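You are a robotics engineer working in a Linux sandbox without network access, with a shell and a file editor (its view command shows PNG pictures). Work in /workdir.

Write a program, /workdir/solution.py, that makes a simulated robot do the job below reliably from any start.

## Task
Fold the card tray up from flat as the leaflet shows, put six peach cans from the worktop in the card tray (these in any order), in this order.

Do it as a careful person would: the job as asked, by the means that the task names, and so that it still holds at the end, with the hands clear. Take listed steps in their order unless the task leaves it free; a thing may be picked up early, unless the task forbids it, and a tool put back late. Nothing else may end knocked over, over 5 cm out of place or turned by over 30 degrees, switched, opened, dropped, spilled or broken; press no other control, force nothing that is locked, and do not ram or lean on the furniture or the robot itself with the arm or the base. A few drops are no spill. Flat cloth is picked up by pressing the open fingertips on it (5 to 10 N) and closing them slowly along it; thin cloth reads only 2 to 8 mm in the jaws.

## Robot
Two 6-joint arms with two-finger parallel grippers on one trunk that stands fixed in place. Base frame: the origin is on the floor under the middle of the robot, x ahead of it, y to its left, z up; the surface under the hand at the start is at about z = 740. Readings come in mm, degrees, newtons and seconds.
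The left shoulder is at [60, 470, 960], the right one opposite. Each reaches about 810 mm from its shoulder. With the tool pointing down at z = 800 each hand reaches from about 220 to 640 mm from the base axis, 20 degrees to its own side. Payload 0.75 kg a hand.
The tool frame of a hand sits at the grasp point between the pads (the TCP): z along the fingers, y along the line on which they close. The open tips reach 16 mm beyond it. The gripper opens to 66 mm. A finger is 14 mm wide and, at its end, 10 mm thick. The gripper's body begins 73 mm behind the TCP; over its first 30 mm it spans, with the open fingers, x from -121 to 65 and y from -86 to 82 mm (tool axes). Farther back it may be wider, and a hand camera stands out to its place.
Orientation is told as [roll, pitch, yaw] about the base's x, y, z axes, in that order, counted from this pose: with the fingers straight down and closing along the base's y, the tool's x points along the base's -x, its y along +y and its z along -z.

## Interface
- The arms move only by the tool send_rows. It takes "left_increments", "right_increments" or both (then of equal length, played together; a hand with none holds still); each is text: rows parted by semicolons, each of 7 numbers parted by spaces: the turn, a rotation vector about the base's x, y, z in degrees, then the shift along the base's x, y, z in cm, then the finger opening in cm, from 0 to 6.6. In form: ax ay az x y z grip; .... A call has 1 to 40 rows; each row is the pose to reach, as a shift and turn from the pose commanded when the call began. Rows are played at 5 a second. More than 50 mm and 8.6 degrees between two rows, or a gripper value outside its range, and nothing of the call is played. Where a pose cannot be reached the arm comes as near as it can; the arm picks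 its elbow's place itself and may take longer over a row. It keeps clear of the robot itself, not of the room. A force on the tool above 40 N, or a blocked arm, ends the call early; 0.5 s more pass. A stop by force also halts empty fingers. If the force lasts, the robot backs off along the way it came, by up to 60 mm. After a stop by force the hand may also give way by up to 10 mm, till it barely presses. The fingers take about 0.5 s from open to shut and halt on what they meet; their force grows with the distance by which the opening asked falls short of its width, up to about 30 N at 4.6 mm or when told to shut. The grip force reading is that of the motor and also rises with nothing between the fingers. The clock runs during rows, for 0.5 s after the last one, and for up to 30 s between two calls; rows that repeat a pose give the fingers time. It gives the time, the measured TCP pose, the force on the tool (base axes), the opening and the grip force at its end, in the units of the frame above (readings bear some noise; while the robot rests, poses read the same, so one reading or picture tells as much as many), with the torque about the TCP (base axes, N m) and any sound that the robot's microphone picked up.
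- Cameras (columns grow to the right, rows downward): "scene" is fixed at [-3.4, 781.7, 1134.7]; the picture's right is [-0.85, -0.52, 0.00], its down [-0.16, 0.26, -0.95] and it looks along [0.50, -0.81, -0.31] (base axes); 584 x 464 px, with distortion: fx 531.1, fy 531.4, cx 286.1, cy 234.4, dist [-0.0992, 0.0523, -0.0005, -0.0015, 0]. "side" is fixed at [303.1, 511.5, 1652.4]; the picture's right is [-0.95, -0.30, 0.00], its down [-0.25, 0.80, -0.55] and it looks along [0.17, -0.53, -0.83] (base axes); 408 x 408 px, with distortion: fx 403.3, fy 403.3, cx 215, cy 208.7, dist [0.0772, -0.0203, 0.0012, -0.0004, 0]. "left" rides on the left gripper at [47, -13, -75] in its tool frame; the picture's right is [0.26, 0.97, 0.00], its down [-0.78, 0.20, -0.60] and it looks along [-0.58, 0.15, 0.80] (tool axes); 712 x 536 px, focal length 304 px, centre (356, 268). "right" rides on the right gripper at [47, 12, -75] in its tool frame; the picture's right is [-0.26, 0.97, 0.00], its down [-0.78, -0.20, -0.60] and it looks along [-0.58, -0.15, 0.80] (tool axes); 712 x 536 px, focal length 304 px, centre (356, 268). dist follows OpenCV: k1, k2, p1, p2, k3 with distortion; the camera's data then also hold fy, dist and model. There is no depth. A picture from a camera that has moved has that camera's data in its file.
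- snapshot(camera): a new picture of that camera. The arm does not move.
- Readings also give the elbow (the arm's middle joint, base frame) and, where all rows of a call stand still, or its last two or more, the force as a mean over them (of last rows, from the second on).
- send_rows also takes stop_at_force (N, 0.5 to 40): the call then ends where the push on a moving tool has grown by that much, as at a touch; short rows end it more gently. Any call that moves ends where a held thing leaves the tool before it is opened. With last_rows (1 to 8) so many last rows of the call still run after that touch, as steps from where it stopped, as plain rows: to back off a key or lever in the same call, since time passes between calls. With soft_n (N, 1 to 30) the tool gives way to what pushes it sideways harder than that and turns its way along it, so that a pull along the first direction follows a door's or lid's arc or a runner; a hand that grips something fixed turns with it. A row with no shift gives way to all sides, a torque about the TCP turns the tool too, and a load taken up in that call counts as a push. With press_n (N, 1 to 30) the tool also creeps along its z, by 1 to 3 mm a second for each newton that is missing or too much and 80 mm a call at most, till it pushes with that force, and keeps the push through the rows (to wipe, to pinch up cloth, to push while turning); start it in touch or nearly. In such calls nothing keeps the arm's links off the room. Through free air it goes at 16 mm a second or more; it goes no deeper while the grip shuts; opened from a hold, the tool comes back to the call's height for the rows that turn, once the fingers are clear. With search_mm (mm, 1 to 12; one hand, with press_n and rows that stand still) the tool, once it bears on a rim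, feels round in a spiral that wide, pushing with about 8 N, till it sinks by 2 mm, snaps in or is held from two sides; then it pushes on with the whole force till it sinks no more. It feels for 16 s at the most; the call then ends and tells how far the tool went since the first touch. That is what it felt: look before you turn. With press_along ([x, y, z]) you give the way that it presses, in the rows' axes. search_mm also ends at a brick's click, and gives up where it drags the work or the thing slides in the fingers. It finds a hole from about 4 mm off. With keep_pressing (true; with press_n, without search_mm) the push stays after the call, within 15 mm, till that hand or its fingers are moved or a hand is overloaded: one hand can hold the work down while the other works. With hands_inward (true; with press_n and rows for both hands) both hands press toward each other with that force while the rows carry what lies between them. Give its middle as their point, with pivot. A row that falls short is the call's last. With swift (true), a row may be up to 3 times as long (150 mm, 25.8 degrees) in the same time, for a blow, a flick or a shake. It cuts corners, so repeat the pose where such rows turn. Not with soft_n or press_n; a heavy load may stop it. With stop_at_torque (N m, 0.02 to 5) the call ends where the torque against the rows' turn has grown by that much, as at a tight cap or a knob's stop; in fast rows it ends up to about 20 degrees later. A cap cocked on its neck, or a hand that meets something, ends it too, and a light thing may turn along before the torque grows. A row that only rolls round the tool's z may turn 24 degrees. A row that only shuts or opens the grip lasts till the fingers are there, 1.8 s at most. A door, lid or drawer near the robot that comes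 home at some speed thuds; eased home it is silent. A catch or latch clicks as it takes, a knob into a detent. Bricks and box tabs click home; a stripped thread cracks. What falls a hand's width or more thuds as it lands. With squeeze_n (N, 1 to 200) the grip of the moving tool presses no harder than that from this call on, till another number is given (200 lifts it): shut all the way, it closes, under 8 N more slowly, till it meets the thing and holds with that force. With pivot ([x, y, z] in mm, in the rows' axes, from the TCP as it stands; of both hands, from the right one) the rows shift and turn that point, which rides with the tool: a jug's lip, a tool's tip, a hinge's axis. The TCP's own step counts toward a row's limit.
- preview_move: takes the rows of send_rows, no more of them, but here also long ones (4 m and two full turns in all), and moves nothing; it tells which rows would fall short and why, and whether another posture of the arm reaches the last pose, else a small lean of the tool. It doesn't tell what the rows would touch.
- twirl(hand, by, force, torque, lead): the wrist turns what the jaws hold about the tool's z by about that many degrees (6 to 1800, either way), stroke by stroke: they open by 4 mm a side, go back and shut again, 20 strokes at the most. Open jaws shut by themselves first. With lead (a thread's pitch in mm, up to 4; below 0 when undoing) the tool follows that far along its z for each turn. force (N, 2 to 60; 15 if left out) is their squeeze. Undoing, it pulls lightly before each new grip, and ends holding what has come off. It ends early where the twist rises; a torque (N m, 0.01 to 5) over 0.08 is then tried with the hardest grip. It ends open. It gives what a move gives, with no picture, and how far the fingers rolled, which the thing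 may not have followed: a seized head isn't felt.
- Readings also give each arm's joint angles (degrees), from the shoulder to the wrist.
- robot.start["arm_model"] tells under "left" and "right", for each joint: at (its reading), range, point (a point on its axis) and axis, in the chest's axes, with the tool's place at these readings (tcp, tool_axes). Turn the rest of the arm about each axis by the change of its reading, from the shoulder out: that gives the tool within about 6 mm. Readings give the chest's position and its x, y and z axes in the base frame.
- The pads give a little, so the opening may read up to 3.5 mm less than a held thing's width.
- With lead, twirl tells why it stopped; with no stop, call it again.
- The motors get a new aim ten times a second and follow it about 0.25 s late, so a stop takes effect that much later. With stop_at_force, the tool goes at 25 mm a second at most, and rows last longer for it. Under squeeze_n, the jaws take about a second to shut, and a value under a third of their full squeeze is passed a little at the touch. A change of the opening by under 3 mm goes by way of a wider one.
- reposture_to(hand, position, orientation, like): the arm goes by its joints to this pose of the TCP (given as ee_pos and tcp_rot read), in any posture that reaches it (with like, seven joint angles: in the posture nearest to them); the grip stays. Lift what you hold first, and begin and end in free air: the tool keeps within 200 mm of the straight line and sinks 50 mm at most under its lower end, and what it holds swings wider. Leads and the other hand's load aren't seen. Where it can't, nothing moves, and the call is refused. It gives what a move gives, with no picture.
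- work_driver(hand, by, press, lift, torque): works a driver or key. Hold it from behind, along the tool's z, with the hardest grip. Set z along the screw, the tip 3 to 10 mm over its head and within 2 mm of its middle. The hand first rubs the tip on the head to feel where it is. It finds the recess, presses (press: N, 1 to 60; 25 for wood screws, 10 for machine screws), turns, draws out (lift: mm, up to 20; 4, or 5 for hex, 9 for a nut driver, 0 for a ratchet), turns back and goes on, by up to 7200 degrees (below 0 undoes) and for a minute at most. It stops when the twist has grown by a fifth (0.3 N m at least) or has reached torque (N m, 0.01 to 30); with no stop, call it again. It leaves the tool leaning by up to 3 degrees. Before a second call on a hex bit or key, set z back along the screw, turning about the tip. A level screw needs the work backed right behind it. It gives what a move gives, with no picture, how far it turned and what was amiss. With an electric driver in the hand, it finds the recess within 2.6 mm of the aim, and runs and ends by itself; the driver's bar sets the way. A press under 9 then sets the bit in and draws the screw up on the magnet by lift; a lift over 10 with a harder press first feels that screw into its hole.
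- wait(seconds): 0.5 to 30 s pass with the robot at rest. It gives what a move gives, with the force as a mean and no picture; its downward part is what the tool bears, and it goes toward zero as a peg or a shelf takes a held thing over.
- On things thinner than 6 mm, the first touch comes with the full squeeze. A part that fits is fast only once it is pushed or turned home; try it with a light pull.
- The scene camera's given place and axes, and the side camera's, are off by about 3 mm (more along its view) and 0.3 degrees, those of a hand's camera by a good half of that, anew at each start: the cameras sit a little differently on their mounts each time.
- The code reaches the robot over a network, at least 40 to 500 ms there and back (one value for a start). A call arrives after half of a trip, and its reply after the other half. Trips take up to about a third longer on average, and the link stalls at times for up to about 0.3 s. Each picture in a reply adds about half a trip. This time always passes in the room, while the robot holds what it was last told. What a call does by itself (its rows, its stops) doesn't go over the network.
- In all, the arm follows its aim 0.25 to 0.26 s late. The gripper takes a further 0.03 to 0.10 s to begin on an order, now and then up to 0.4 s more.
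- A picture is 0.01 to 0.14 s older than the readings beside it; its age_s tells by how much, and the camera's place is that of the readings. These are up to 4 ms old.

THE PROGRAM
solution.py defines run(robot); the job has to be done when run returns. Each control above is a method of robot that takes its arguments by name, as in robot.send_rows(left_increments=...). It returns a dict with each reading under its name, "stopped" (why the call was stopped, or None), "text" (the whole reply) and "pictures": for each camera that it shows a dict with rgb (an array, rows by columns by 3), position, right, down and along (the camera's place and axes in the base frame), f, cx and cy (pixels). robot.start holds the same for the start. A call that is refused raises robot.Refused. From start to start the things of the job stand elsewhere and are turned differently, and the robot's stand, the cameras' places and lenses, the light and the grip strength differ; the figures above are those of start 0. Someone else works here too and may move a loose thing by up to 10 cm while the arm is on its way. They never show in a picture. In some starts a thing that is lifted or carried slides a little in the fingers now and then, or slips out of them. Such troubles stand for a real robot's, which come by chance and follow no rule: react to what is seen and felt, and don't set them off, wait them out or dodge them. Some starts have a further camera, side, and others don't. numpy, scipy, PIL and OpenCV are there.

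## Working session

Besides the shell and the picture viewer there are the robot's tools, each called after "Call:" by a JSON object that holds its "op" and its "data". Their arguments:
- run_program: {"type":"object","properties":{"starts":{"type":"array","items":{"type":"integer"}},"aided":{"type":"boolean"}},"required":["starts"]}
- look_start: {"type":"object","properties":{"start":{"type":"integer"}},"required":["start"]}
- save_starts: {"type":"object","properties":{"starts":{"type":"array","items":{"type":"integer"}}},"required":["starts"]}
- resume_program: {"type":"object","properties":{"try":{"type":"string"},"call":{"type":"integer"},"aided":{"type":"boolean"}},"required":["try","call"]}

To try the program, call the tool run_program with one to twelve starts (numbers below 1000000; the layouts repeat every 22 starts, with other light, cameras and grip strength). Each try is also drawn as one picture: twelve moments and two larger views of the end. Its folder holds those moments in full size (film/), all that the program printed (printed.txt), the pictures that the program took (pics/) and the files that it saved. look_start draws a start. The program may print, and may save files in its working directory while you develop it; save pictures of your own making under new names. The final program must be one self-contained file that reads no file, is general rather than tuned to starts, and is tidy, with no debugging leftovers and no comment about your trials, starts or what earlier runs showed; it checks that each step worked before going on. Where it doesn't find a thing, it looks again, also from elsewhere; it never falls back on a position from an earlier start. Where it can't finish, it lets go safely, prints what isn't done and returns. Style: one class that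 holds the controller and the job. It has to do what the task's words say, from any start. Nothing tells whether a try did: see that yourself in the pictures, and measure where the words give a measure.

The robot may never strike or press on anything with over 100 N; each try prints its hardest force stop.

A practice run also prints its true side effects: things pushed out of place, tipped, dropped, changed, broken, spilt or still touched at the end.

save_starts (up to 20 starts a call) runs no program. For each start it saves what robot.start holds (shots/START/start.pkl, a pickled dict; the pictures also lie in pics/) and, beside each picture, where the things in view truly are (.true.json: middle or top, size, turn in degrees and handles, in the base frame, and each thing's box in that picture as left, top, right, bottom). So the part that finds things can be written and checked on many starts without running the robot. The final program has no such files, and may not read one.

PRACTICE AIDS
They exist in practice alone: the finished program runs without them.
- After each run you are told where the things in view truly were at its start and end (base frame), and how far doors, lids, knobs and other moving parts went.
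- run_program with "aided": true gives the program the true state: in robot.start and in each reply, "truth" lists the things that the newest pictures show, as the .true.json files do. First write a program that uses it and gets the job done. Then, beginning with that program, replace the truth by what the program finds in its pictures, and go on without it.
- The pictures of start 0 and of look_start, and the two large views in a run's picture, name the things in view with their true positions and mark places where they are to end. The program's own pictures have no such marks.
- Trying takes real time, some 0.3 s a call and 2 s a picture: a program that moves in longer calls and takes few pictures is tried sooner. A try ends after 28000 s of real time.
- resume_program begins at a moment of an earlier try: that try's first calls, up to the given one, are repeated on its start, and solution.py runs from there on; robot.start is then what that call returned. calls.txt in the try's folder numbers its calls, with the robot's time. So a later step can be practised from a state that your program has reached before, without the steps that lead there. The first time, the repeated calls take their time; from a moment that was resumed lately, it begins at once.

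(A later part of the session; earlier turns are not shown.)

```bash
cd /workdir; cat src/d_fold.py
```

```text
    # ------------------------------------------------------------------ handling the card

    def spot(self, tip, axes, grip, finger=(0, 0, 0), push=(0, 0, 0), gap=None):
        """The row that brings a fingertip to tip, all in the tray's frame; the height is that of its lowest corner.

        finger points to the finger that is meant, else it is the middle; gap is the opening that card between the
        fingers will leave.
        """
        offset = np.sign(np.round(axes[:, 1] @ finger, 6)) * (grip if gap is None else gap) / 2
        corner = TIP_HALF_WIDTH * abs(axes[2, 0]) + TIP_THICKNESS * abs(axes[2, 1])
        p = np.asarray(tip, float) + [0, 0, corner] - axes @ (TIP + [0, offset, 0])
        return Row(self.on_tray(*p), self.tray_axes() @ axes, grip, self.tray_axes() @ push)

    def nudged(self, row, offset):
        return row._replace(p=row.p + self.tray_axes() @ offset)

    def pressing(self, place, axes, grip, force, finger=(0, 0, 0)):
        """Stops that set fingertips down on the card and press."""
        return [self.spot((*place, CARD + up), axes, grip, finger, (0, 0, -push))
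                for up, push in ((4, 0), (-0.5, 4), (-0.5, force))]

    def approach(self, goals):
        """Bring hands over their work, and look from there whether the card is still in its place."""
        before = self.x[PLACE].copy()
        self.go(goals)
        if not self.locate(*goals) or np.any(np.abs(self.x[PLACE] - before) > [12, 12, 5]):
            raise Interrupted("the tray has moved")

    def end_pinch(self, *hands):
        """Ease the push before opening, for a finger that is dragged over the card under load jams."""
        eased = {h: self.aim[h]._replace(push=np.array([0, 0, -3.0])) for h in hands}
        self.follow({h: [row] * 3 + [row._replace(grip=66), raised(row, 30)._replace(grip=66)]
                     for h, row in eased.items()}, squeeze_n=200)

    # ------------------------------------------------------------------ making room

    def best_place(self, s=0):
        """Where the card should lie: on the table, in easy reach, and with the cans clear of it and of the hands.

        s names the end that is to be worked on. Returns the place, its worth, and the worth of the present one.
        Points of the table are complex numbers here.
        """
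        places = np.array([self.x[PLACE], *product(range(378, 460, 6), range(-120, 121, 5), range(-15, 16, 5))])
        middles, spins = places[:, 0] + 1j * places[:, 1], np.exp(1j * np.radians(places[:, 2]))
        cans = (np.array([can[0] + 1j * can[1] for can in self.cans]) - middles[:, None]) / spins[:, None]

        def room(points, radius):
            return np.abs(cans[..., None] - points).min((1, 2), initial=999) - radius - CAN_RADIUS

        def room_for_end(end):
            return np.minimum(room([end * 271j], 23), room([-42 + end * 205j], 32))

        rim = place_edges(place_panels(self.x))[0][EDGE_FACE > 0][::4]
        worth = np.minimum(room((rim - self.on_tray(0, 0, 0)) @ self.tray_axes() @ [1, 1j, 0], 0), 14)
        if s:
            worth = np.minimum(worth, room_for_end(s))
        elif min(self.angle("ear", k, end) for k, end in product((1, -1), (1, -1))) < 60:
            worth = np.minimum(worth, room([x + y for x in (115, -115) for y in (170j, -170j)], 35))
            worth += 0.15 * np.clip(np.maximum(room_for_end(1), room_for_end(-1)) - 14, -40, 0)
        stretch = np.max([np.abs(middles + spins * (108 + 160j * SIDE[h]) - shoulder(h) @ [1, 1j, 0]) for h in SIDE], 0)
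        worth -= 0.5 * np.maximum(stretch - (565 if self.angle("wall", 1) < 70 else 585), 0)
        worth -= np.maximum(self.table_edge + 82 - places[:, 0], 0) + 0.3 * np.maximum(396 - places[:, 0], 0)
        worth -= (places[:, 2] / 5) ** 2 + 0.02 * np.abs(middles - middles[0])
        return places[worth.argmax()], worth.max(), worth[0]

    def way_to(self, row, goal):
        """The stops of a hand that goes along with the tray to another place."""
        stops = []
        for x, y, yaw in np.linspace(self.x[PLACE], goal, 9)[1:]:
            spin = turn("z", yaw - self.x[TRAY + 5])
            p = [x, y, self.x[TRAY + 2]] + spin @ (row.p - self.on_tray(0, 0, 0))
            stops.append(row._replace(p=p, axes=spin @ row.axes))
        return stops

    def drag_pressed(self, places, goal):
        """Press on the base at these places, one for each hand named, and move the card; it lags the fingers."""
        def touching(hand, height, force=0):
            axes = turn("z", -SIDE[hand] * 50 - self.x[TRAY + 5]) @ turn("y", -25) @ TOOL_DOWN
            return self.spot((*places[hand], height), axes, 0, push=(0, 0, -force))

        self.approach({h: touching(h, 70)._replace(grip=40) if h in places else self.overview(h, 170) for h in SIDE})
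        self.follow({h: [touching(h, CARD + 4), touching(h, CARD - 0.5, 4), touching(h, CARD - 0.5, 9)]
                     for h in places}, 10)
        ways = {h: self.way_to(touching(h, CARD - 0.5, 9), goal + 0.25 * (goal - self.x[PLACE])) for h in places}
        self.follow({h: [row._replace(push=row.push + 2 * unit(way[-1].p - way[0].p)) for row in way]
                     for h, way in ways.items()}, 6)
        self.note_state('dragged')
        self.follow({h: [way[-1]._replace(push=way[-1].push * t) for t in np.linspace(1, 0, 5)] + [raised(way[-1], 70)]
                     for h, way in ways.items()}, 10)
        self.believe(PLACE, goal, [8, 8, 5])

    def drag_flat(self, goal):
        """Slide the flat blank with one hand, then turn it with both at the corners from which the arms pull."""
        if np.linalg.norm(goal[:2] - self.x[TRAY:TRAY + 2]) > 10:
            s = 1 if goal[1] + self.x[TRAY + 1] > 0 else -1
            self.drag_pressed({HAND[s]: (-30, s * 30)}, np.append(goal[:2], self.x[TRAY + 5]))
        spin = goal[2] - self.x[TRAY + 5]
        if abs(spin) > 4:
            corners = {h: (s * np.sign(spin) * 66, s * 100) for h, s in SIDE.items()}
            self.drag_pressed(corners, self.x[PLACE] + [0, 0, spin])

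    def drag_by_wall(self, goal, k):
        """Take a standing wall between the fingers and move the tray to a place."""
        hand = HAND[1 if goal[1] + self.x[TRAY + 1] > 0 else -1]

        def astride(height, grip):
            return self.spot((k * WALL_X, SIDE[hand] * 40, height), stance(hand, 30, 0, 90), grip)

        self.approach({hand: astride(85, 40)})
        self.follow({hand: [astride(26, 40)]}, 10, hold=1)
        self.follow({hand: [astride(26, 0)]}, hold=6, squeeze_n=12)
        way = self.way_to(astride(27, 0), goal)
        self.follow({hand: way}, hold=1)
        self.note_state('dragged')
        opened = way[-1]._replace(grip=40)
        self.follow({hand: [opened] * 4 + [raised(opened, 60)]}, 12, squeeze_n=200)
        self.believe(PLACE, goal, [6, 6, 3])

    # ------------------------------------------------------------------ folding

    def crack_wall(self, k):
        """Pinch a long wall between its edge and the base with both hands, and bend it up till it keeps some set."""
        inward, start = (-k, 0, 0), max(self.angle("wall", k), 0)
        place = {h: (k * 67.5, s * 92) for h, s in SIDE.items()}
        level = {h: stance(h, 20, k * 2.2, 90) for h in SIDE}

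        def pinch(angle):
            return {h: [self.spot((*place[h], CARD - 0.5), stance(h, 20, -k * angle, 90), 50, inward, (0, 0, -13),
                                  60 - angle / 12)] for h in SIDE}

        self.approach({h: self.spot((*place[h], 35), level[h], 66, inward) for h in SIDE})
        self.follow({h: self.pressing(place[h], level[h], 66, 13, inward) for h in SIDE}, 5)
        self.follow(pinch(-2.2), hold=9, squeeze_n=9)
        self.note_state('shut')
        rest = start
        for angle in (13, 20):
            self.follow(pinch(angle), swing=2)
            self.note_state('pinch')
            if max(map(self.opening, SIDE)) < 52:
                break
            self.call("wait", seconds=10)
            rest = 0.75 * (start + 1.2 * angle + 2) - 9
        self.end_pinch(*SIDE)
        self.expect({("wall", k): (rest, 5)})

    def raise_wall(self, k, hand):
        """Push a long wall far over, so that it springs back to upright; the other hand holds the base down."""
        s, other, outward = SIDE[hand], HAND[-SIDE[hand]], (k, 0, 0)
        axes, holding = stance(hand, 33, k * 8, 90), stance(other, 35, 0, 90)
        y = s * (55 if k > 0 else 18)
        place = (-k * 18, y - s * 38)
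        self.approach({hand: self.spot((k * 138, y, 70), axes, 66, outward),
                       other: self.spot((*place, 70), holding, 66)})
        start = self.angle("wall", k)
        far = 148 + (min(86 - start, 6) if start > 70 else 0)

        def on_arc(angle, load=1.0):
            cos, sin = np.cos(np.radians(angle)), np.sin(np.radians(angle))
            radial, normal = np.array([k * cos, 0, sin]), np.array([-k * sin, 0, cos])
            edge = [k * WALL_X, y, CARD / 2] - CARD / 2 * normal + (WALL_EDGE - WALL_X) * radial
            tip = edge - 11 * (radial if angle > 90 else np.array([0, 0, 1]))
            bending = np.interp(angle - start, [0, 15], [0, np.interp(angle, [30, 90, 130, 150], [5.5, 7, 8, 10])])
            force = bending * normal - np.interp(angle, [30, 80], [5, 0]) * radial
            force[1] -= s * np.interp(angle, [0, 90], [1, 2])
            return self.spot(tip, axes, np.interp(angle, [40, 90], [66, 40]), outward, load * force)

        beside = self.nudged(on_arc(start, 0), [k * 9, 0, 0])
        self.follow({other: self.pressing(place, holding, 34, 14), hand: [raised(beside, 25), beside]})
        braced = self.aim[other]._replace(push=self.tray_axes() @ [min(4 * k, 0), 0, -14])
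        self.follow({other: [braced], hand: [on_arc(start)]}, hold=3)
        self.note_state('braced')
        for low, high in pairwise([start, *(a for a in (50, 90, 130) if a > start + 5), far]):
            self.follow({hand: [on_arc(a) for a in np.linspace(low, high, 6)]})
            self.note_state(f'{high:.0f}')
        self.call("wait", seconds=30)
        self.note_state('held')
        back = [on_arc(a, load) for a, load in ((140, 0.7), (120, 0.4), (100, 0.1), (78, 0))]
        self.follow({hand: back + [self.spot((k * 105, y, 62), axes, 50, outward)]}, 12)
        self.expect({("wall", k): (88, 6), ("ear", k, 1): (-22, 12), ("ear", k, -1): (-22, 12)})

    def turn_ears(self, s):
        """Turn in the ears of one end, far enough to spring back to square; the other hand holds the base down."""
        hand, other = HAND[s], HAND[-s]
        holding, place = stance(other, 30, 0, 90), (0, -s * 35)

        def on_arc(k, angle, load=1.0):
            cos, sin = np.cos(np.radians(angle)), np.sin(np.radians(angle))
            wall = turn("y", -k * self.angle("wall", k))
            along, normal = wall @ [0, s * cos, sin], wall @ [0, -s * sin, cos]
            tip = [k * WALL_X, s * EAR_Y, CARD / 2] + wall @ [k * 28, 0, 0] + 45 * along - 12 * normal
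            force = np.interp(angle, [0, 20, 150], [0, 1.2, 2]) * normal
            return self.spot(tip, stance(hand, np.interp(angle, [70, 130], [7, 15])), 0, push=load * force)

        self.approach({hand: self.spot((0, s * 150, 110), stance(hand, 15), 66),
                       other: self.spot((*place, 75), holding, 50)})
        self.follow({other: self.pressing(place, holding, 50, 12)}, 12)
        for k in (k for k in (1, -1) if self.angle("ear", k, s) < 60):
            start = self.angle("ear", k, s)
            self.go({hand: on_arc(k, start - 18)})
            self.follow({hand: [on_arc(k, a) for a in np.linspace(start, 145, 14)]}, 12)
            self.note_state('ear')
            self.call("wait", seconds=5)
            self.follow({hand: [on_arc(k, a, 0) for a in np.linspace(135, 70, 5)]}, 15)
            self.expect({("ear", k, s): (85, 8), ("wall", k): (self.angle("wall", k) - 1, 3)}, 2, 1)

    def crack_end(self, s):
        """Pinch an end flap between its edge and its outer wall, and bend it up till it keeps some set.

        A light squeeze breaks the top crease before the inner one, which the roll needs.
        """
        hand, inward, place = HAND[s], (0, -s, 0), (0, s * 161)

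        def pinch(angle):
            return self.spot((*place, CARD - 0.5), stance(hand, -angle), 48, inward, (0, 0, -11), 61 - angle / 12)

        self.approach({hand: self.spot((*place, 40), stance(hand, 2.4), 66, inward)})
        self.follow({hand: self.pressing(place, stance(hand, 2.4), 66, 11, inward)}, 5)
        self.follow({hand: [pinch(-2.4)]}, hold=12, squeeze_n=6.5)
        self.note_state('shut')
        for angle in (18, 26):
            self.follow({hand: [pinch(angle)]}, swing=2)
            self.note_state('pinch')
            if self.opening(hand) < 50:
                break
        else:
            self.call("wait", seconds=10)
            self.follow({hand: [pinch(15)]})
            self.cracked.add(s)
            self.believe([FOLD["top", s]], 7, 3)
        self.end_pinch(hand)
        self.expect()

    def hold_for_end(self, s, row):
        """Bring a hand to its work at an end, and hold the base down with the other."""
        other, place = HAND[-s], (0, -s * 40)
        holding = stance(other, 20, 0, 30)
        self.approach({HAND[s]: row, other: self.spot((*place, 75), holding, 30)})
        self.follow({other: self.pressing(place, holding, 0, 12)}, 10)

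    def raise_end(self, s):
        """Lift an end flap by its edge and push it upright; it springs back halfway."""
        hand, outward = HAND[s], (0, s, 0)
        self.hold_for_end(s, self.spot((0, s * 230, 60), stance(hand, 6), 66, outward))
        start, top, inner = self.end_angles(s)

        def on_arc(angle, load=1.0):
            bent = np.interp(angle - start, [0, 13], [0, 9])
            edge, along, into = on_flap(s, angle, top + bent, inner + 0.7 * bent, INNER_EDGE - INNER_Y)
            force = np.interp(angle - start, [0, 13, 90], [0, 1.8, 2.6]) * into
            force -= np.interp(angle, [15, 60], [4, 0]) * along
            axes, grip = stance(hand, np.interp(angle, [10, 60], [6, 28])), np.interp(angle, [30, 70], [66, 40])
            return self.spot((0, edge[1], max(edge[2] - 12, 0.5)), axes, grip, outward, load * force)

        self.follow({hand: [self.nudged(on_arc(start, 0), [0, s * 6, 1.5])]})
        self.cracked.discard(s)
        for low, high in pairwise([start, *np.linspace(start, 90, 4)]):
            self.follow({hand: [on_arc(a) for a in np.linspace(low, high, 6)]})
            self.note_state(f'{high:.0f}')
        self.call("wait", seconds=15)
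        back = [on_arc(a, load) for a, load in ((80, 0.6), (60, 0.2), (40, 0))]
        self.follow({hand: back + [raised(back[-1], 40)]}, 12)
        self.expect_end(s, (51, 12, 1), (6, 5, 2))

    def roll_end(self, s):
        """Roll an end's inner wall over the ears and down, till it lies between the fingers with the outer one."""
        hand, other = HAND[s], HAND[-s]

        def rolling(upright, roll, force, off=0.0):
            bent = min(roll - np.interp(force, [0, 4], [0, 12]) - self.angle("inner", s), 92)
            tip, _, into = on_flap(s, upright, bent, roll - bent, 38)
            tip = tip - off * into + [0, s * np.interp(upright + roll, [150, 190], [TIP_THICKNESS + 2, 0]), 0]
            axes = stance(hand, np.interp(upright + roll, [90, 150, 200, 250], [28, 15, 8, 2]))
            span = END_Y + CARD / 2 - s * tip[1] + np.interp(roll, [80, 100, 125], [14, 8, 0])
            grip = np.interp(upright + roll, [120, 160], [0, 1]) * np.clip(span / axes[1, 1], 0, 66)
            return self.spot(tip, axes, grip, (0, -s, 0), force * into * (roll < 140))

        def shoving(upright):
            cos, sin = np.cos(np.radians(upright)), np.sin(np.radians(upright))
            return self.spot((0, s * (END_Y + 53 * cos + 2), 53 * sin - 16), stance(hand, 25), 44, (0, s, 0))

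        self.hold_for_end(s, self.spot((0, s * 190, 125), stance(hand, 20), 66))
        outer, top, inner = self.end_angles(s)
        if top + inner < 70:
            self.go({hand: rolling(outer, top + inner, 0, 14)}, 135)
            self.follow({hand: [rolling(outer + (90 - outer) * t, top + inner + 25 * t, 4 * t)
                                for t in np.linspace(0, 1, 5)]})
            first_rolls = [roll for roll in (50, 65, 80, 90, 100) if roll > top + inner + 28]
        else:
            self.go({hand: self.nudged(shoving(outer), [0, s * 50, 0])}, 110)
            self.follow({hand: [shoving(a) for a in np.linspace(outer, 90, 5)]})
            first_rolls = []
        self.note_state('up')
        for rolls in filter(None, (first_rolls, (115, 130), (145, 160, 170, 180))):
            self.follow({hand: [rolling(90, roll, 5) for roll in rolls]})
            self.note_state(rolls[-1])
        self.expect_end(s, (90, 90, 60), (5, 5, 20))
        self.go({other: self.overview(other)}, 110)
        self.lock_end(s)

    def lock_end(self, s):
        """Squeeze a rolled end between the fingers and push it down till its two tabs click."""
        hand = HAND[s]

        def astride(height, grip, gap, force=0):
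            return self.spot((0, s * 113, height), stance(hand), grip, (0, s, 0), (0, 0, -force), gap)

        self.clicks = 0
        self.follow({hand: [astride(20, 38, 38), astride(11, 38, 38, 2)]}, 4, hold=3)
        self.note_state('astride')
        self.follow({hand: [astride(11, 0, 14, 2)]}, 4, hold=3)
        self.note_state('squeezed')
        self.follow({hand: [self.aim[hand]]}, hold=4, squeeze_n=13)
        for height, force in ((8, 8), (5, 14), (3, 21)):
            if self.clicks < 2:
                self.follow({hand: [astride(height, 0, 10, force)]}, 4, hold=3)
                self.note_state(force)
        self.follow({hand: [astride(6, 0, 10)]}, 4, hold=2)
        self.follow({hand: [astride(6, 40, 10)] * 4 + [astride(75, 40, 10)]}, 12, squeeze_n=200)
        self.note_state('off')
        self.expect_end(s, (90, 85, 95), (2, 5, 5))
        if self.clicks >= 2:
            self.locked.add(s)
        if self.locate(hand) and self.angle("outer", s) > 80:
            self.seat_end(s)

    def seat_end(self, s):
        """Press on the top of a rolled end: this squares it, and drives home tabs that have not yet clicked."""
        hand = HAND[s]

        def on_top(height, force=0):
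            return self.spot((0, s * 107, height), stance(hand, twist=90), 40, push=(0, 0, -force))

        self.go({hand: on_top(70)}, 90)
        self.follow({hand: [on_top(56, 5), on_top(56, 14)]}, 4, hold=3)
        self.note_state('seated')
        if self.clicks >= 2:
            self.locked.add(s)
        self.follow({hand: [on_top(90)]})
        self.expect_end(s, (90, 90, 90), (2, 3, 3))
```

```bash
cd /workdir; cat src/e_pack.py src/f_job.py
```

```text
    # ------------------------------------------------------------------ packing the cans

    def has_can(self, hand):
        return self.taken is not None and self.aim[hand].grip < 20 and self.opening(hand) > 40

    def hand_for(self, point):
        return HAND[1 if point[1] > self.x[TRAY + 1] else -1]

    def free_slots(self, cans):
        return [slot for slot in SLOTS if all(np.linalg.norm((self.on_tray(*slot, 0) - c)[:2]) > 50 for c in cans)]

    def ease(self, hand, row, others, height=CARRY_HEIGHT):
        """How well a hand can come down from a height to a row beside other cans and, outside it, the tray."""
        if not self.in_tray(row.p):
            corner = np.array([WALL_X, END_Y]) - CAN_RADIUS
            rim = product(np.linspace(-corner[0], corner[0], 5), np.linspace(-corner[1], corner[1], 7))
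            others = others + [self.on_tray(x, y, 56 - CAN_HEIGHT) for x, y in rim]
        comfort = min(self.comfort(hand, raised(row, up)) for up in (0, height))
        return min(gap_to_cans(row, others), 1.5 * comfort, 12 + 0.1 * comfort)

    def plan_packing(self, can):
        """The easiest way to take a can to a free slot: worth, hand, slot, headings to pick and to put, and lean."""
        others, hand = [c for c in self.cans if c is not can], self.hand_for(can)
        free, s = self.free_slots(others), SIDE[hand]
        if not free:
            return None
        slot = min(free, key=lambda slot: (slot[1] != 0, -s * slot[1], -slot[0]))

        def best(foot, lean, heading, changes):
            return max((self.ease(hand, round_can(foot, heading + d, lean), others) - 0.02 * abs(d), heading + d)
                       for d in changes)

        plans = []
        for lean in (0, 10, 20, 30, 40, 50):
            pick = best(can, lean, bearing(hand, can), range(-80, 81, 10))
            put = best(self.on_tray(*slot, CARD), lean, self.x[TRAY + 5] - s * 48, s * np.array([0, -8, 8, 96, -84]))
            plans.append((min(pick[0], put[0]) - 0.03 * lean, hand, slot, pick[1], put[1], lean))
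        return max(plans)

    def pick_up(self, hand, row):
        """Close the fingers round a can and lift it."""
        self.follow({hand: [raised(row, 50), row]}, 10, hold=1)
        self.taken = row._replace(grip=0)
        self.follow({hand: [self.taken]}, hold=3, squeeze_n=200)
        self.note_state('grip')
        if not self.has_can(hand):
            raise Interrupted("the fingers missed the can")
        self.carry(hand, self.taken)
        self.note_state('up')

    def carry(self, hand, row):
        """Take a held can to above a row."""
        self.follow({hand: [raised(row, CARRY_HEIGHT)._replace(push=CAN_WEIGHT)]}, 18, 6)
        if not self.has_can(hand):
            raise Interrupted("the can slipped")

    def set_down(self, hand, row):
        """Lower a held can by stages till it stands, and let go; one that stands too early is kept."""
        self.carry(hand, row)
        for up in (72, 36, 18, 9, 0):
            self.follow({hand: [raised(row, up)._replace(push=CAN_WEIGHT * (up > 0))]}, 12, hold=2)
            if self.tool(hand)[0][2] > self.aim[hand].p[2] + 8:
                break
        self.note_state(f'down {up}')
        if up > 20:
            self.carry(hand, row)
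            raise Interrupted("something is in the can's way")
        opened = row._replace(p=np.append(row.p[:2], self.tool(hand)[0][2]), grip=63)
        self.follow({hand: [opened] * 4 + [raised(opened, 70)]}, 12)

    def pack_can(self, can):
        """Put a can in a free slot of the tray, the middle ones first."""
        _, hand, slot, pick, put, lean = self.plan_packing(can)
        self.note(f'plan {hand} {can} {slot} {_:.0f} {pick:.0f} {put:.0f} {lean}')
        other = HAND[-SIDE[hand]]
        self.go({hand: raised(round_can(can, pick, lean), 70), other: self.overview(other, 170)}, 165)
        self.pick_up(hand, round_can(self.find_lid(hand, can), pick, lean))
        yaw = self.x[TRAY + 5]
        self.carry(hand, round_can(self.on_tray(*slot, CARD - 1), put, lean, 0))
        if not self.locate(other):
            raise Interrupted("the tray has moved")
        self.note_state('over')
        self.set_down(hand, round_can(self.on_tray(*slot, CARD - 1), put + self.x[TRAY + 5] - yaw, lean, 0))
        self.expect(shift=1, spin=0.5)

    def stand_up(self, middle):
        """Pick up a can that lies on its side, turn it upright in the air and set it on a bare spot."""
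        hand = self.hand_for(middle)
        other = HAND[-SIDE[hand]]
        above = raised(round_can(middle, bearing(hand, middle), 20), 70)
        self.go({hand: above, other: self.overview(other, 170)}, 165)
        found = self.find_fallen([self.picture(hand)], middle[:2] + square_grid(100, 1.5))
        if found is None:
            raise Interrupted("the can has rolled on")
        middle, heading = found
        axis = turn("z", heading)[:, 0]
        spots = [spot for spot in self.bare_spots if 380 < spot[0] < 600 and 100 < SIDE[hand] * spot[1] < 400]

        def easiest(rows):
            return max(((self.ease(hand, row, self.cans, 170), row) for row in rows), key=lambda plan: plan[0],
                       default=(-99, None))

        plans = []
        for lean in (50, 62, 74):
            pick = easiest(round_can(middle - CAN_HEIGHT / 2 * axis, heading + d, lean - 90, 66, axis)
                           for d in (0, -12, 12))
            put = easiest(round_can(spot, bearing(hand, spot) + d, lean) for spot in spots for d in (-40, 40))
            plans.append((min(pick[0], put[0]), pick[1], put[1]))
        worth, pick, put = max(plans, key=lambda plan: plan[0])
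        self.note(f'stand {[round(p[0]) for p in plans]} {put and put.p}')
        if worth < -8:
            raise Interrupted("no hand can get at the fallen can")
        self.go({hand: raised(pick, 90)}, 165)
        self.pick_up(hand, pick)
        self.go({hand: raised(put, 150)._replace(grip=0)}, 210)
        self.set_down(hand, put._replace(grip=0))

    def put_back(self):
        """Return a can that a hand still holds to where it was taken from."""
        for hand in filter(self.has_can, SIDE):
            self.go({hand: raised(self.taken, CARRY_HEIGHT)}, 190)
            self.set_down(hand, self.taken)

    # ------------------------------------------------------------------ the job

    def viewing(self, hand, x, y, z, lean=0.0, tilt=0.0, twist=0.0):
        """A row for looking: the TCP that far ahead, to the hand's side of the tray, and over the table."""
        p = np.array([x, np.clip(self.x[TRAY + 1], -90, 90) + SIDE[hand] * y, self.x[TRAY + 2] + z])
        return Row(p, stance(hand, lean, tilt, twist), 66, NO_PUSH)

    def overview(self, hand, aside=100):
        """The row from which the fingers hide nothing of the tray."""
        return self.viewing(hand, np.clip(self.x[TRAY], 340, 450) - 40, aside, 300, 30, 0, -10)

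    def look_from(self, *view):
        self.go({h: self.viewing(h, *view) for h in SIDE}, 130)
        return [self.picture(hand) for hand in SIDE]

    def look_for_card(self):
        """Find the card where it should be; failing that anywhere, and from other places. Returns the pictures."""
        for aside, anywhere in ((100, False), (100, True), (220, True), (330, True)):
            self.go({h: self.overview(h, aside) for h in SIDE}, 130)
            if pics := self.locate(*SIDE, anywhere=anywhere):
                return pics
        raise Unfinished("the card is nowhere to be seen")

    def look_for_cans(self, pics):
        """Find all cans; if some are missing, look from more places, and then for one that has fallen over."""
        self.fallen = None
        for views in ([(280, 330, 340, 0, 10), (290, 330, 340, 0, -20)],
                      [(400, 240, 320, 0, 0, 20), (450, 380, 320, 0, -10, -20)]):
            pics = pics + [pic for view in views for pic in self.look_from(*view)]
            self.cans = self.find_cans(pics)
            if len(self.cans) == len(SLOTS):
                return
        self.fallen, self.bare_spots = self.find_fallen(pics[1:]), self.find_bare_spots(pics)

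    def set_out(self):
        """Find the blank and the table's edge, and learn from the blank how arms and cameras are off."""
        for hand, s in SIDE.items():
            self.fit_fingers(self.prepare(hand, self.robot.start["pictures"][hand]))
            self.take_up(hand, [290, 260 * s, 1020], [0, 0, 0])
        pics = self.locate(anywhere=True) or self.look_for_card()
        x = np.clip(self.x[TRAY], 380, 450)
        for view in ((x - 70, 130, 240, 10), (x - 70, 130, 140, 6, 0, 20), (x - 20, 150, 110, 27, 0, 90),
                     (x - 60, 130, 100, 17, -6, -10)):
            for pic in self.look_from(*view):
                self.fit_card(pic)
        self.table_edge = self.find_table_edge(pics)

    def survey(self):
        """Look at the whole tray from above, and for the cans if they are due or one has moved."""
        pics = self.look_for_card()
        self.locked = {s for s in self.locked if self.angle("outer", s) > 75}
        moved = any(all(np.linalg.norm(can - old) > 15 for old in self.cans) for can in self.find_cans(pics))
        if len(self.locked) == 2 or moved or not self.cans:
            self.look_for_cans(pics)

    def due_fold(self):
        """The folding step that is due, with its arguments, and the end that needs room for it.

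        That end is 0 where the whole card needs room, and None where the card is best not moved.
        """
        for k in (1, -1):
            ears_in = max(self.angle("ear", k, s) for s in (1, -1)) > 60
            if self.angle("wall", k) < 12:
                return (self.crack_wall, k), 0
            if self.angle("wall", k) < (60 if ears_in else 83):
                return (self.raise_wall, k, HAND[k if self.x[TRAY + 1] > 0 else -k]), 0
        ends = [s for s in (1, -1) if s not in self.locked]
        for s in ends:
            if min(self.angle("ear", k, s) for k in (1, -1)) < 60:
                return (self.turn_ears, s), 0
        s = max(ends, key=lambda s: (self.angle("outer", s) > 15, s in self.cracked, self.best_place(s)[2]))
        if self.angle("outer", s) > 35:
            return (self.roll_end, s), None
        return (self.raise_end if s in self.cracked or sum(self.end_angles(s)) > 15 else self.crack_end, s), s

    def folding_step(self):
        """The fold that is due, or first a move of the card that makes room for it."""
        step, end = self.due_fold()
        place, worth, now = self.best_place(end or 0)
        self.note(f'place {place} {worth:.0f} {now:.0f} edge {self.table_edge}')
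        if end is None or now > 3 or worth < now + 6 or self.drags >= 3:
            self.drags = 0
            return step
        self.drags += 1
        standing = [k for k in (-1, 1) if self.angle("wall", k) > 70]
        return (self.drag_by_wall, place, standing[0]) if standing else (self.drag_flat, place)

    def packing_step(self):
        """The can to handle next, or None when all six stand in the tray."""
        packed = [can for can in self.cans if self.in_tray(can)]
        waiting = [can for can in self.cans if not self.in_tray(can)]
        if len(packed) == len(SLOTS):
            return None
        if self.fallen and (self.tries["stand_up"] < 3 or not waiting):
            return self.stand_up, self.fallen[0]
        if not waiting:
            raise Interrupted(f"only {len(self.cans)} cans were found")
        if len(packed) + len(self.free_slots(packed)) < len(SLOTS):
            waiting = [max(packed, key=lambda can: min(np.linalg.norm(self.on_tray(*p, CARD) - can) for p in SLOTS))]
        plans = [(min(plan[0], 5), sum(self.hand_for(c) == plan[1] for c in waiting), -can[0], i)
                 for i, can in enumerate(waiting) if (plan := self.plan_packing(can))]
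        if not plans:
            raise Unfinished("the cans in the tray leave no room for the next")
        return self.pack_can, waiting[max(plans)[-1]]

    def work(self):
        """Look, do the step that is due, and so on till the job is done."""
        while True:
            try:
                if self.table_edge is None:
                    self.set_out()
                self.put_back()
                self.survey()
                step = self.folding_step() if len(self.locked) < 2 else self.packing_step()
                if step is None:
                    return
                self.note(f'== {step[0].__name__} {step[1:]}')
                self.count_try(step[0].__name__, "it does not take")
                step[0](*step[1:])
            except Interrupted as why:
                self.note(f'INTERRUPTED {why}')
                self.count_try("recover", why)
                self.recover()
                self.expect(shift=6, spin=3)

    def count_try(self, name, trouble):
        self.tries[name] += 1
        if self.tries[name] > MOST_TRIES:
            raise Unfinished(f"{name} was tried {MOST_TRIES} times: {trouble}")

    def give_up(self, why):
        """Let go safely, take the hands clear and tell what is not done."""
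        self.recover()
        with suppress(Interrupted):
            self.put_back()
        if not any(map(self.has_can, SIDE)):
            with suppress(Interrupted):
                self.go({h: self.overview(h, 220) for h in SIDE}, 165)
        missing = len(SLOTS) - sum(bool(self.in_tray(can)) for can in self.cans)
        tray = "folded" if len(self.locked) == 2 else "not fully folded"
        print(f"Not done ({why}): the tray is {tray}, and {missing} of the cans are not in it.")


def run(robot):
    job = TrayJob(robot)
    try:
        job.work()
    except Unfinished as why:
        job.give_up(why)
    else:
        print("Done: the tray is folded and locked, and the six cans stand in it.")
```

```bash
cd /workdir; cat tools/dev.py; echo ------; cat exp/full.py; echo ------; cat tools/L.py; echo ------; cat tools/dry.py; echo -----; cat tools/dry.sh; echo -----; cat exp/lie.py; echo ----; cat tools/ev.sh; echo ----; cat tools/t_lie.py; echo; cat tools/mont.py
```

```text
import pickle, os, time, builtins
np.set_printoptions(precision=1, suppress=True, linewidth=200)
def short(name): return name[0][0].upper() + ''.join('+' if s > 0 else '-' for s in name[1:])
def log(*a): builtins.print(*a, file=open('log.txt', 'a'))
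I = lambda v: ','.join(f'{a:.0f}' for a in v)
class Dev(TrayJob):
    def __init__(s, robot, state=None):
        s.n = 0; s.truth = {}; s.flip = None; s.fresh = set(); s.shown = {}; s.moved = list(SIDE); s.raw = []; s.cans_true = []
        TrayJob.__init__(s, robot) if not state else None
        if state:
            s.__dict__.update(pickle.load(open(state, 'rb'))); s.robot = robot
            if 'left_ee_pos' in robot.start:
                d = max(np.linalg.norm(np.subtract(robot.start[h + '_ee_pos'], s.reading[h + '_ee_pos'])) for h in SIDE)
                if d > 2: print('REPLAY DIVERGED', d)
                s.reading = robot.start
            s.aim = {h: Row(*a) for h, a in s.aim.items()}; s.taken = s.taken and Row(*s.taken)
        s.has_side = 'side' in robot.start['pictures'] if not state else s.has_side
        s.take(robot.start)
    def note(s, t): log(s.n, t)
    def take(s, r):
        T = r.get('truth') or []
        if r.get('pictures'): s.fresh = set()
        sg = lambda k: s.flip * (1 if k in ('left', 'back') else -1)
        for t in T:
            if t['name'] == 'card tray':
                s.truth['tray'] = t
                if s.flip is None: s.flip = 1 if t['yaw'] < 0 else -1
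        if s.flip is None: return
        for t in T:
            w = t['name'].split()[2:]
            if 'now' in t and t['name'].startswith('card'):
                k = ('wall', sg(w[0])) if len(w) == 2 else ('ear', sg(w[1]), sg(w[0])) if w[2] == 'ear' else ('top' if w[2] == 'top' else w[1], sg(w[0]))
                s.truth[k] = t['now']; s.fresh.add(k)
        if T: s.raw = T; s.cans_true = [t for t in T if t['name'] == 'peach can']
        s.all_cans = list({tuple(t['centre']): t for t in getattr(s, 'all_cans', []) + (s.cans_true if r.get('pictures') else [])}.values())
    def call(s, control, **a):
        r = TrayJob.call(s, control, **a); s.n += 1; s.take(r)
        odd = [l for l in r['text'].split('\n') if not l.startswith(('time', 'left_', 'right_', 'chest', 'stops so', 'left joints', 'right joints', 'taken'))]
        if odd and control != 'preview_move': log('  !!', s.n, odd)
        return r
    def picture(s, name):
        pic = TrayJob.picture(s, name); d = {k: v for k, v in pic.items() if k not in ('red', 'light', 'colour', 'kind', 'rgb')}
        pickle.dump(dict(pic=d, jpg=cv2.imencode('.png', pic['rgb'])[1], x=s.x.copy(), cov=s.cov.astype(np.float32), mount=s.mount, truth=dict(s.truth), raw=s.raw, fresh=set(s.fresh), flip=s.flip,
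                         rd={k: v for k, v in s.reading.items() if k not in ('pictures', 'truth')}), open(f'snap{s.n:03d}_{name}.pkl', 'wb'))
        return pic
    def snap(s, *names):
        for n in names: s.picture(n)
    def save(s, tag=''):
        d = {k: v for k, v in s.__dict__.items() if k != 'robot'}; d['reading'] = {k: v for k, v in s.reading.items() if k != 'pictures'}
        d['aim'] = {h: tuple(a) for h, a in s.aim.items()}; d['taken'] = s.taken and tuple(s.taken); d.pop('last', 0)
        pickle.dump(d, open(f'state{s.n}.pkl', 'wb')); log('STATE', s.n, tag)
    def true_tray(s):
        t = s.truth.get('tray'); return np.array([*t['centre'], wrap(t['yaw'] + 90 * s.flip)]) if t else np.zeros(4)
    def compare(s, tag=''):
        t = s.true_tray(); e = s.x[[TRAY, TRAY + 1, TRAY + 2, TRAY + 5]]
        log(s.n, tag, 'at', I(e[[0, 1, 3]]), 'err', e - t + [0, 0, 1, 0], ' '.join(f"{short(k)}{s.x[i]:.0f}" + (f"/{s.truth[k]:.0f}" if k in s.fresh else '') for k, i in FOLD.items() if abs(s.x[i]) >= 1.5 or k in s.fresh and abs(s.truth[k]) > 1.5))
    def note_state(s, tag):
        if TRACE: s.snap('side' if s.has_side else 'scene')
        t = s.true_tray(); new = [k for k in FOLD if TRACE and k in s.fresh and abs(s.truth[k] - s.shown.get(k, 0)) >= 1.5]
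        s.shown.update({k: s.truth[k] for k in new})
        log('  ', s.n, tag, *[f"{h[0]}({I(s.tip(h))}) lag({I(s.tray_axes().T @ (s.aim[h].p - s.tool(h)[0]))}) F{np.linalg.norm(s.reading[h + '_wrist_force']):.0f} g{s.reading[h + '_grip_width']:.0f}" for h in s.moved],
            *(['|', I(t[[0, 1, 3]]), f"t{s.truth['tray'].get('tilt')}" * bool(s.truth['tray'].get('tilt')), ' '.join(f"{short(k)}{s.truth[k]:.0f}" for k in new)] if TRACE and 'tray' in s.truth else []))
    def locate(s, *names, **o):
        d = TrayJob.locate(s, *names, **o); s.compare(f'look m{s.match:.0f} f{s.fitted}'); return d
    def look_for_cans(s, pics):
        TrayJob.look_for_cans(s, pics); T = np.array([t['centre'] for t in s.all_cans] or [[0, 0, 0]])
        log(s.n, 'cans', *[I(c[:2]) + '(' + I((c - T[np.linalg.norm(T - c, axis=1).argmin()])[:2]) + ')' for c in s.cans], *[f"| odd {t['centre']} tilt {t.get('tilt')}" for t in s.all_cans if t.get('tilt')])
    def survey(s):
        s.all_cans = []
        TrayJob.survey(s); s.save()
    def play(s, paths, **o):
        g = s.least_gap(paths); s.moved = list(paths)
        if g < 8: log(f'  ?? {s.n} hand gap {g:.0f}')
        return TrayJob.play(s, paths, **o)
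TRACE = True
def guarded(f):
    def run(robot):
        import traceback
        try: f(robot)
        except Exception: log(traceback.format_exc()); print('CRASH')
    return run
------
@guarded
def run(robot):
    b=Dev(robot)
    try: b.set_out(); b.compare(); b.work()
    except Unfinished as u: print("UNFINISHED",u)
    print(dict(b.tries))
------
import sys,glob,pickle,os; sys.path.insert(0,'/workdir/tools')
from alldev import *
def rundir(r): return sorted(glob.glob('/workdir/runs/*'))[-1] if r=='L' else sorted(glob.glob(f'/workdir/runs/{r}*'))[-1] if '_' not in r else f'/workdir/runs/{r}'
def num(f): return int(os.path.basename(f)[4:].split('_')[0])
def snaps(r): return sorted(glob.glob(rundir(r)+'/snap*.pkl'),key=num)
def rgb(d): return d['pic']['rgb'] if 'rgb' in d['pic'] else cv2.imdecode(d['jpg'],1)
def job(d):
    j=Dev.__new__(Dev); j.x=d['x'].copy(); j.cov=d['cov'].astype(float); j.mount=d['mount']; j.reading=d['rd']; j.truth=d['truth']; j.fresh=d['fresh']; j.flip=d.get('flip',1); j.n=0; return j
def load(f):
    d=pickle.load(open(f,'rb')); j=job(d); p=dict(d['pic'],rgb=rgb(d)); return j.prepare(p['name'],p),d
def bright(im): return (255*(im[...,::-1]/255.)**.65).astype(np.uint8).copy()
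def sheet(ims,cols):
    ims=list(ims)
    while len(ims)%cols: ims.append(ims[0]*0)
    cv2.imwrite('/workdir/v/a.png',np.vstack([np.hstack(ims[i:i+cols]) for i in range(0,len(ims),cols)]))
------
import sys,os; sys.path.insert(0,'/workdir/tools')
from lay import *
np.set_printoptions(precision=0,suppress=True,linewidth=200)
class R: pass
class Dry(TrayJob):
    def next_step(s):
        r=TrayJob.next_step(s)
        return None if os.environ.get('FLAT') and r and 'drag' not in r[0].__name__ else r
    def note(s,t):
        if t.startswith('=='): s.step=t.split()[1]; s.drags+=0; s.dr+=[t.split('[')[1].split(']')[0]] if 'drag' in t else []
        if t.startswith('plan'): s.plans.append(t.split()[-4]+'/'+t.split()[-1])
    def note_state(s,t): pass
    def call(s,*a,**k): pass
    def locate(s,*a,**k): return [1]
    def tool(s,h): return s.aim[h][:2]
    def look_for_cans(s,p): pass
    def find_cans(s,p): return []
    def find_lid(s,h,can): s.cans=[c for c in s.cans if c is not can]; s.held=h; return can
    def read_joints(s,h,pose=None): return s.driven[h] if hasattr(s,'driven') else TrayJob.read_joints(s,h)
    def recover(s): raise Unfinished('stop in '+s.step)
    def survey(s): s.step='survey'; TrayJob.survey(s)
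    def play(s,paths,**o):
        g=s.least_gap(paths); c=min(gap_to_cans(r,s.cans) for rows in paths.values() for r in rows); m=min(s.comfort(h,r) for h,rows in paths.items() for r in rows)
        s.rec[s.step]=np.minimum(s.rec.get(s.step,999),[g,c,m])
        for h,rows in paths.items():
            s.commands_for(h,rows); s.reading[h+'_grip_width']=60
        s.clicks=2
        if s.step=='pack_can' and s.held and rows[-1].grip==63: r=s.aim[s.held]; s.cans.append(np.append((r.p+9*r.axes[:,2])[:2],740)); s.held=None
for n in map(int,sys.argv[1:]) if sys.argv[1:] else range(22):
    r=R(); r.start=pickle.load(open(f'/workdir/shots/{n}/start.pkl','rb')); tr,cans=truth(n)
    j=Dry(r); j.x[PLACE]=tr; j.cans=[np.append(c,740.) for c in cans]; j.table_edge=j.find_table_edge(j.prepare('scene',r.start['pictures']['scene'])); j.rec={}; j.dr=[]; j.plans=[]; j.held=None
    for h,s in SIDE.items(): j.aim[h]=Row(np.array([290,260*s,1020.]),TOOL_DOWN,66,np.zeros(3)); j.driven[h]=inverse(h,*j.aim[h][:2])
    try:
        j.step='out'; x=np.clip(j.x[TRAY],380,450)-70
        for v in ((x,130,240,10),(x, 130, 140, 6, 0, 20), (x + 50, 150, 110, 27, 0, 90), (x + 10, 130, 100, 17, -6, -10),(280, 330, 340, 0, 10), (290, 330, 340, 0, -20),(400, 240, 320, 0, 0, 20), (450, 380, 320, 0, -10, -20)): j.go({h:j.viewing(h,*v) for h in SIDE},130)
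        j.work(); e=''
    except Unfinished as u: e=f'FAIL {j.step} {u}'
    print(n,tr,j.table_edge,*j.dr,{k:v.round().astype(int).tolist() for k,v in j.rec.items() if (v<[3,5,6]).any()},*j.plans,e)
-----
cd /workdir/tools; (python dry.py 0 1 2 3 4 5 6 7 8 9 10 > /tmp/d1 2>&1 &  python dry.py 11 12 13 14 15 16 17 18 19 20 21 > /tmp/d2 2>&1; wait); cat /tmp/d1 /tmp/d2 | tr -s ' ' | tr -d "'"
-----
TRACE=False
@guarded
def run(robot):
    b=Dev(robot); b.set_out(); b.survey()
    done=[]
    for hand,s in SIDE.items():
        mine=[c for c in b.cans if c[1]*s>0]
        can=max(mine,key=lambda c:c[0]); others=[c for c in b.cans if c is not can]
        bearing=np.degrees(np.arctan2(*(can-shoulder(hand))[1::-1]))
        L=60
        _,pick=max((min(gap_to_cans(b.holding(can,bearing+d,L),others),b.comfort(hand,b.holding(can,bearing+d,L))),bearing+d) for d in range(-80,81,10))
        log('pick',hand,can,_,pick)
        b.go({hand:raised(b.holding(can,pick,L),90)},165)
        b.snap(hand)
        a=b.holding(can,pick,L); b.follow({hand:[raised(a,50),a]},10,hold=1)
        b.follow({hand:[a._replace(grip=0)]},hold=3,squeeze_n=200)
        b.follow({hand:[raised(a,130)._replace(grip=0)]},14)
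        best=[]
        for x in range(400,620,20):
          for y in range(260,440,20):
            for h in ((-150,-120,120,100) if s>0 else (-60,-30,30,60)):
                R=turn('z',h)@turn('y',90)@turn('z',-pick); c=np.array([x,s*y,b.x[TRAY+2]+27.5])
                row=Row(c+R@(a.p-can-[0,0,45]),R@a.axes,0,np.zeros(3))
                room=min(np.linalg.norm(o[:2]-c[:2]) for o in others)-85
                best.append((min(room,gap_to_cans(row._replace(grip=66),others),b.comfort(hand,row),b.comfort(hand,raised(row,120)),25)+.01*y,x,y,h,row))
        w,x,y,h,row=max(best,key=lambda t:t[0]); log('lay',w,x,y,h)
        b.go({hand:raised(row,120)},180)
        b.follow({hand:[row]},10,hold=2); b.follow({hand:[row._replace(grip=66)]*4+[raised(row,120)._replace(grip=66)]},12)
        b.snap(hand,'scene')
        b.go({hand:b.holding(np.array([x,s*y,b.x[TRAY+2]+60]),bearing,10)},165); b.snap(hand)
        b.go({hand:b.overview(hand,170)},165)
    b.survey(); b.call('wait',seconds=10); b.snap('scene'); b.save()
    print(b.cans_true)
----
#!/bin/bash
# events of a batch
for d in /workdir/runs/$1*; do echo "--- $(basename $d)"; awk '/ == /{step=$0} /INTERRUPTED|Traceback|Error|odd|thud/{print substr(step,1,50) " -> " substr($0,1,95)}' $d/log.txt; done
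----
from L import *
PAL=np.uint8([(90,90,90),(60,140,200),(0,255,255),(255,100,255),(0,0,255),(255,255,255)])
ims=[]
for f in snaps('058_start101')[1:7]:
    pic,d=load(f); j=job(d)
    ims.append(cv2.resize(np.vstack([bright(pic['rgb']),PAL[pic['kind']]])[:800:1],(480,540),interpolation=cv2.INTER_AREA)) if 0 else None
    cx,cy=(399,416) if pic['name']=='left' else (470,-390)
    st=np.arange(-130,130,1.); g=np.array([cx,cy])+np.dstack(np.meshgrid(st,st,indexing='ij'))
    a=np.dstack([j.from_above(pic,bright(pic['rgb'])[...,c],26.5,g) for c in range(3)]); b=np.dstack([j.from_above(pic,PAL[pic['kind']][...,c],26.5,g) for c in range(3)])
    ims.append(np.uint8(np.vstack([a[::-1,::-1],b[::-1,::-1]])))
sheet(ims,6)

from L import *
# mont.py run cols width [numbers | a-b | cam] [+ : overlay model at next snapshot's estimate]
cols=int(sys.argv[2]); W=int(sys.argv[3]); sel=sys.argv[4:]; fs=snaps(sys.argv[1]); ims=[]
rng=[tuple(map(int,a.split('-'))) for a in sel if '-' in a]; cams=[a for a in sel if a.isalpha()]; ns=[int(a) for a in sel if a.isdigit()]
for i,f in enumerate(fs):
    n=num(f)
    if (ns or rng) and not (n in ns or any(a<=n<=b for a,b in rng)) or cams and f.split('_')[-1][:-4] not in cams: continue
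    pic,d=load(f); im=bright(pic['rgb'])
    if '+' in sel:
        k=i+1
        while k<len(fs)-1 and num(fs[k])==num(fs[k-1])+1 and not fs[k].endswith(('scene.pkl','side.pkl')): k+=1
        j=job(pickle.load(open(fs[min(k,len(fs)-1)],'rb'))); j.x[SHAKE:SHAKE+6]=0
        _,px,_,seen=j.card_edges(pic,j.x,j.camera(pic))
        for p in px[seen]: cv2.circle(im,tuple(np.int32(np.clip(p,-999,2000)*8)),8,(255,255,0),-1,shift=3)
    im=cv2.resize(im,(W,int(W*.76)),interpolation=cv2.INTER_AREA if W<600 else cv2.INTER_CUBIC)
    cv2.putText(im,os.path.basename(f)[4:-4],(4,16),0,.55,(0,255,255),2); ims.append(im)
sheet(ims,cols)
```

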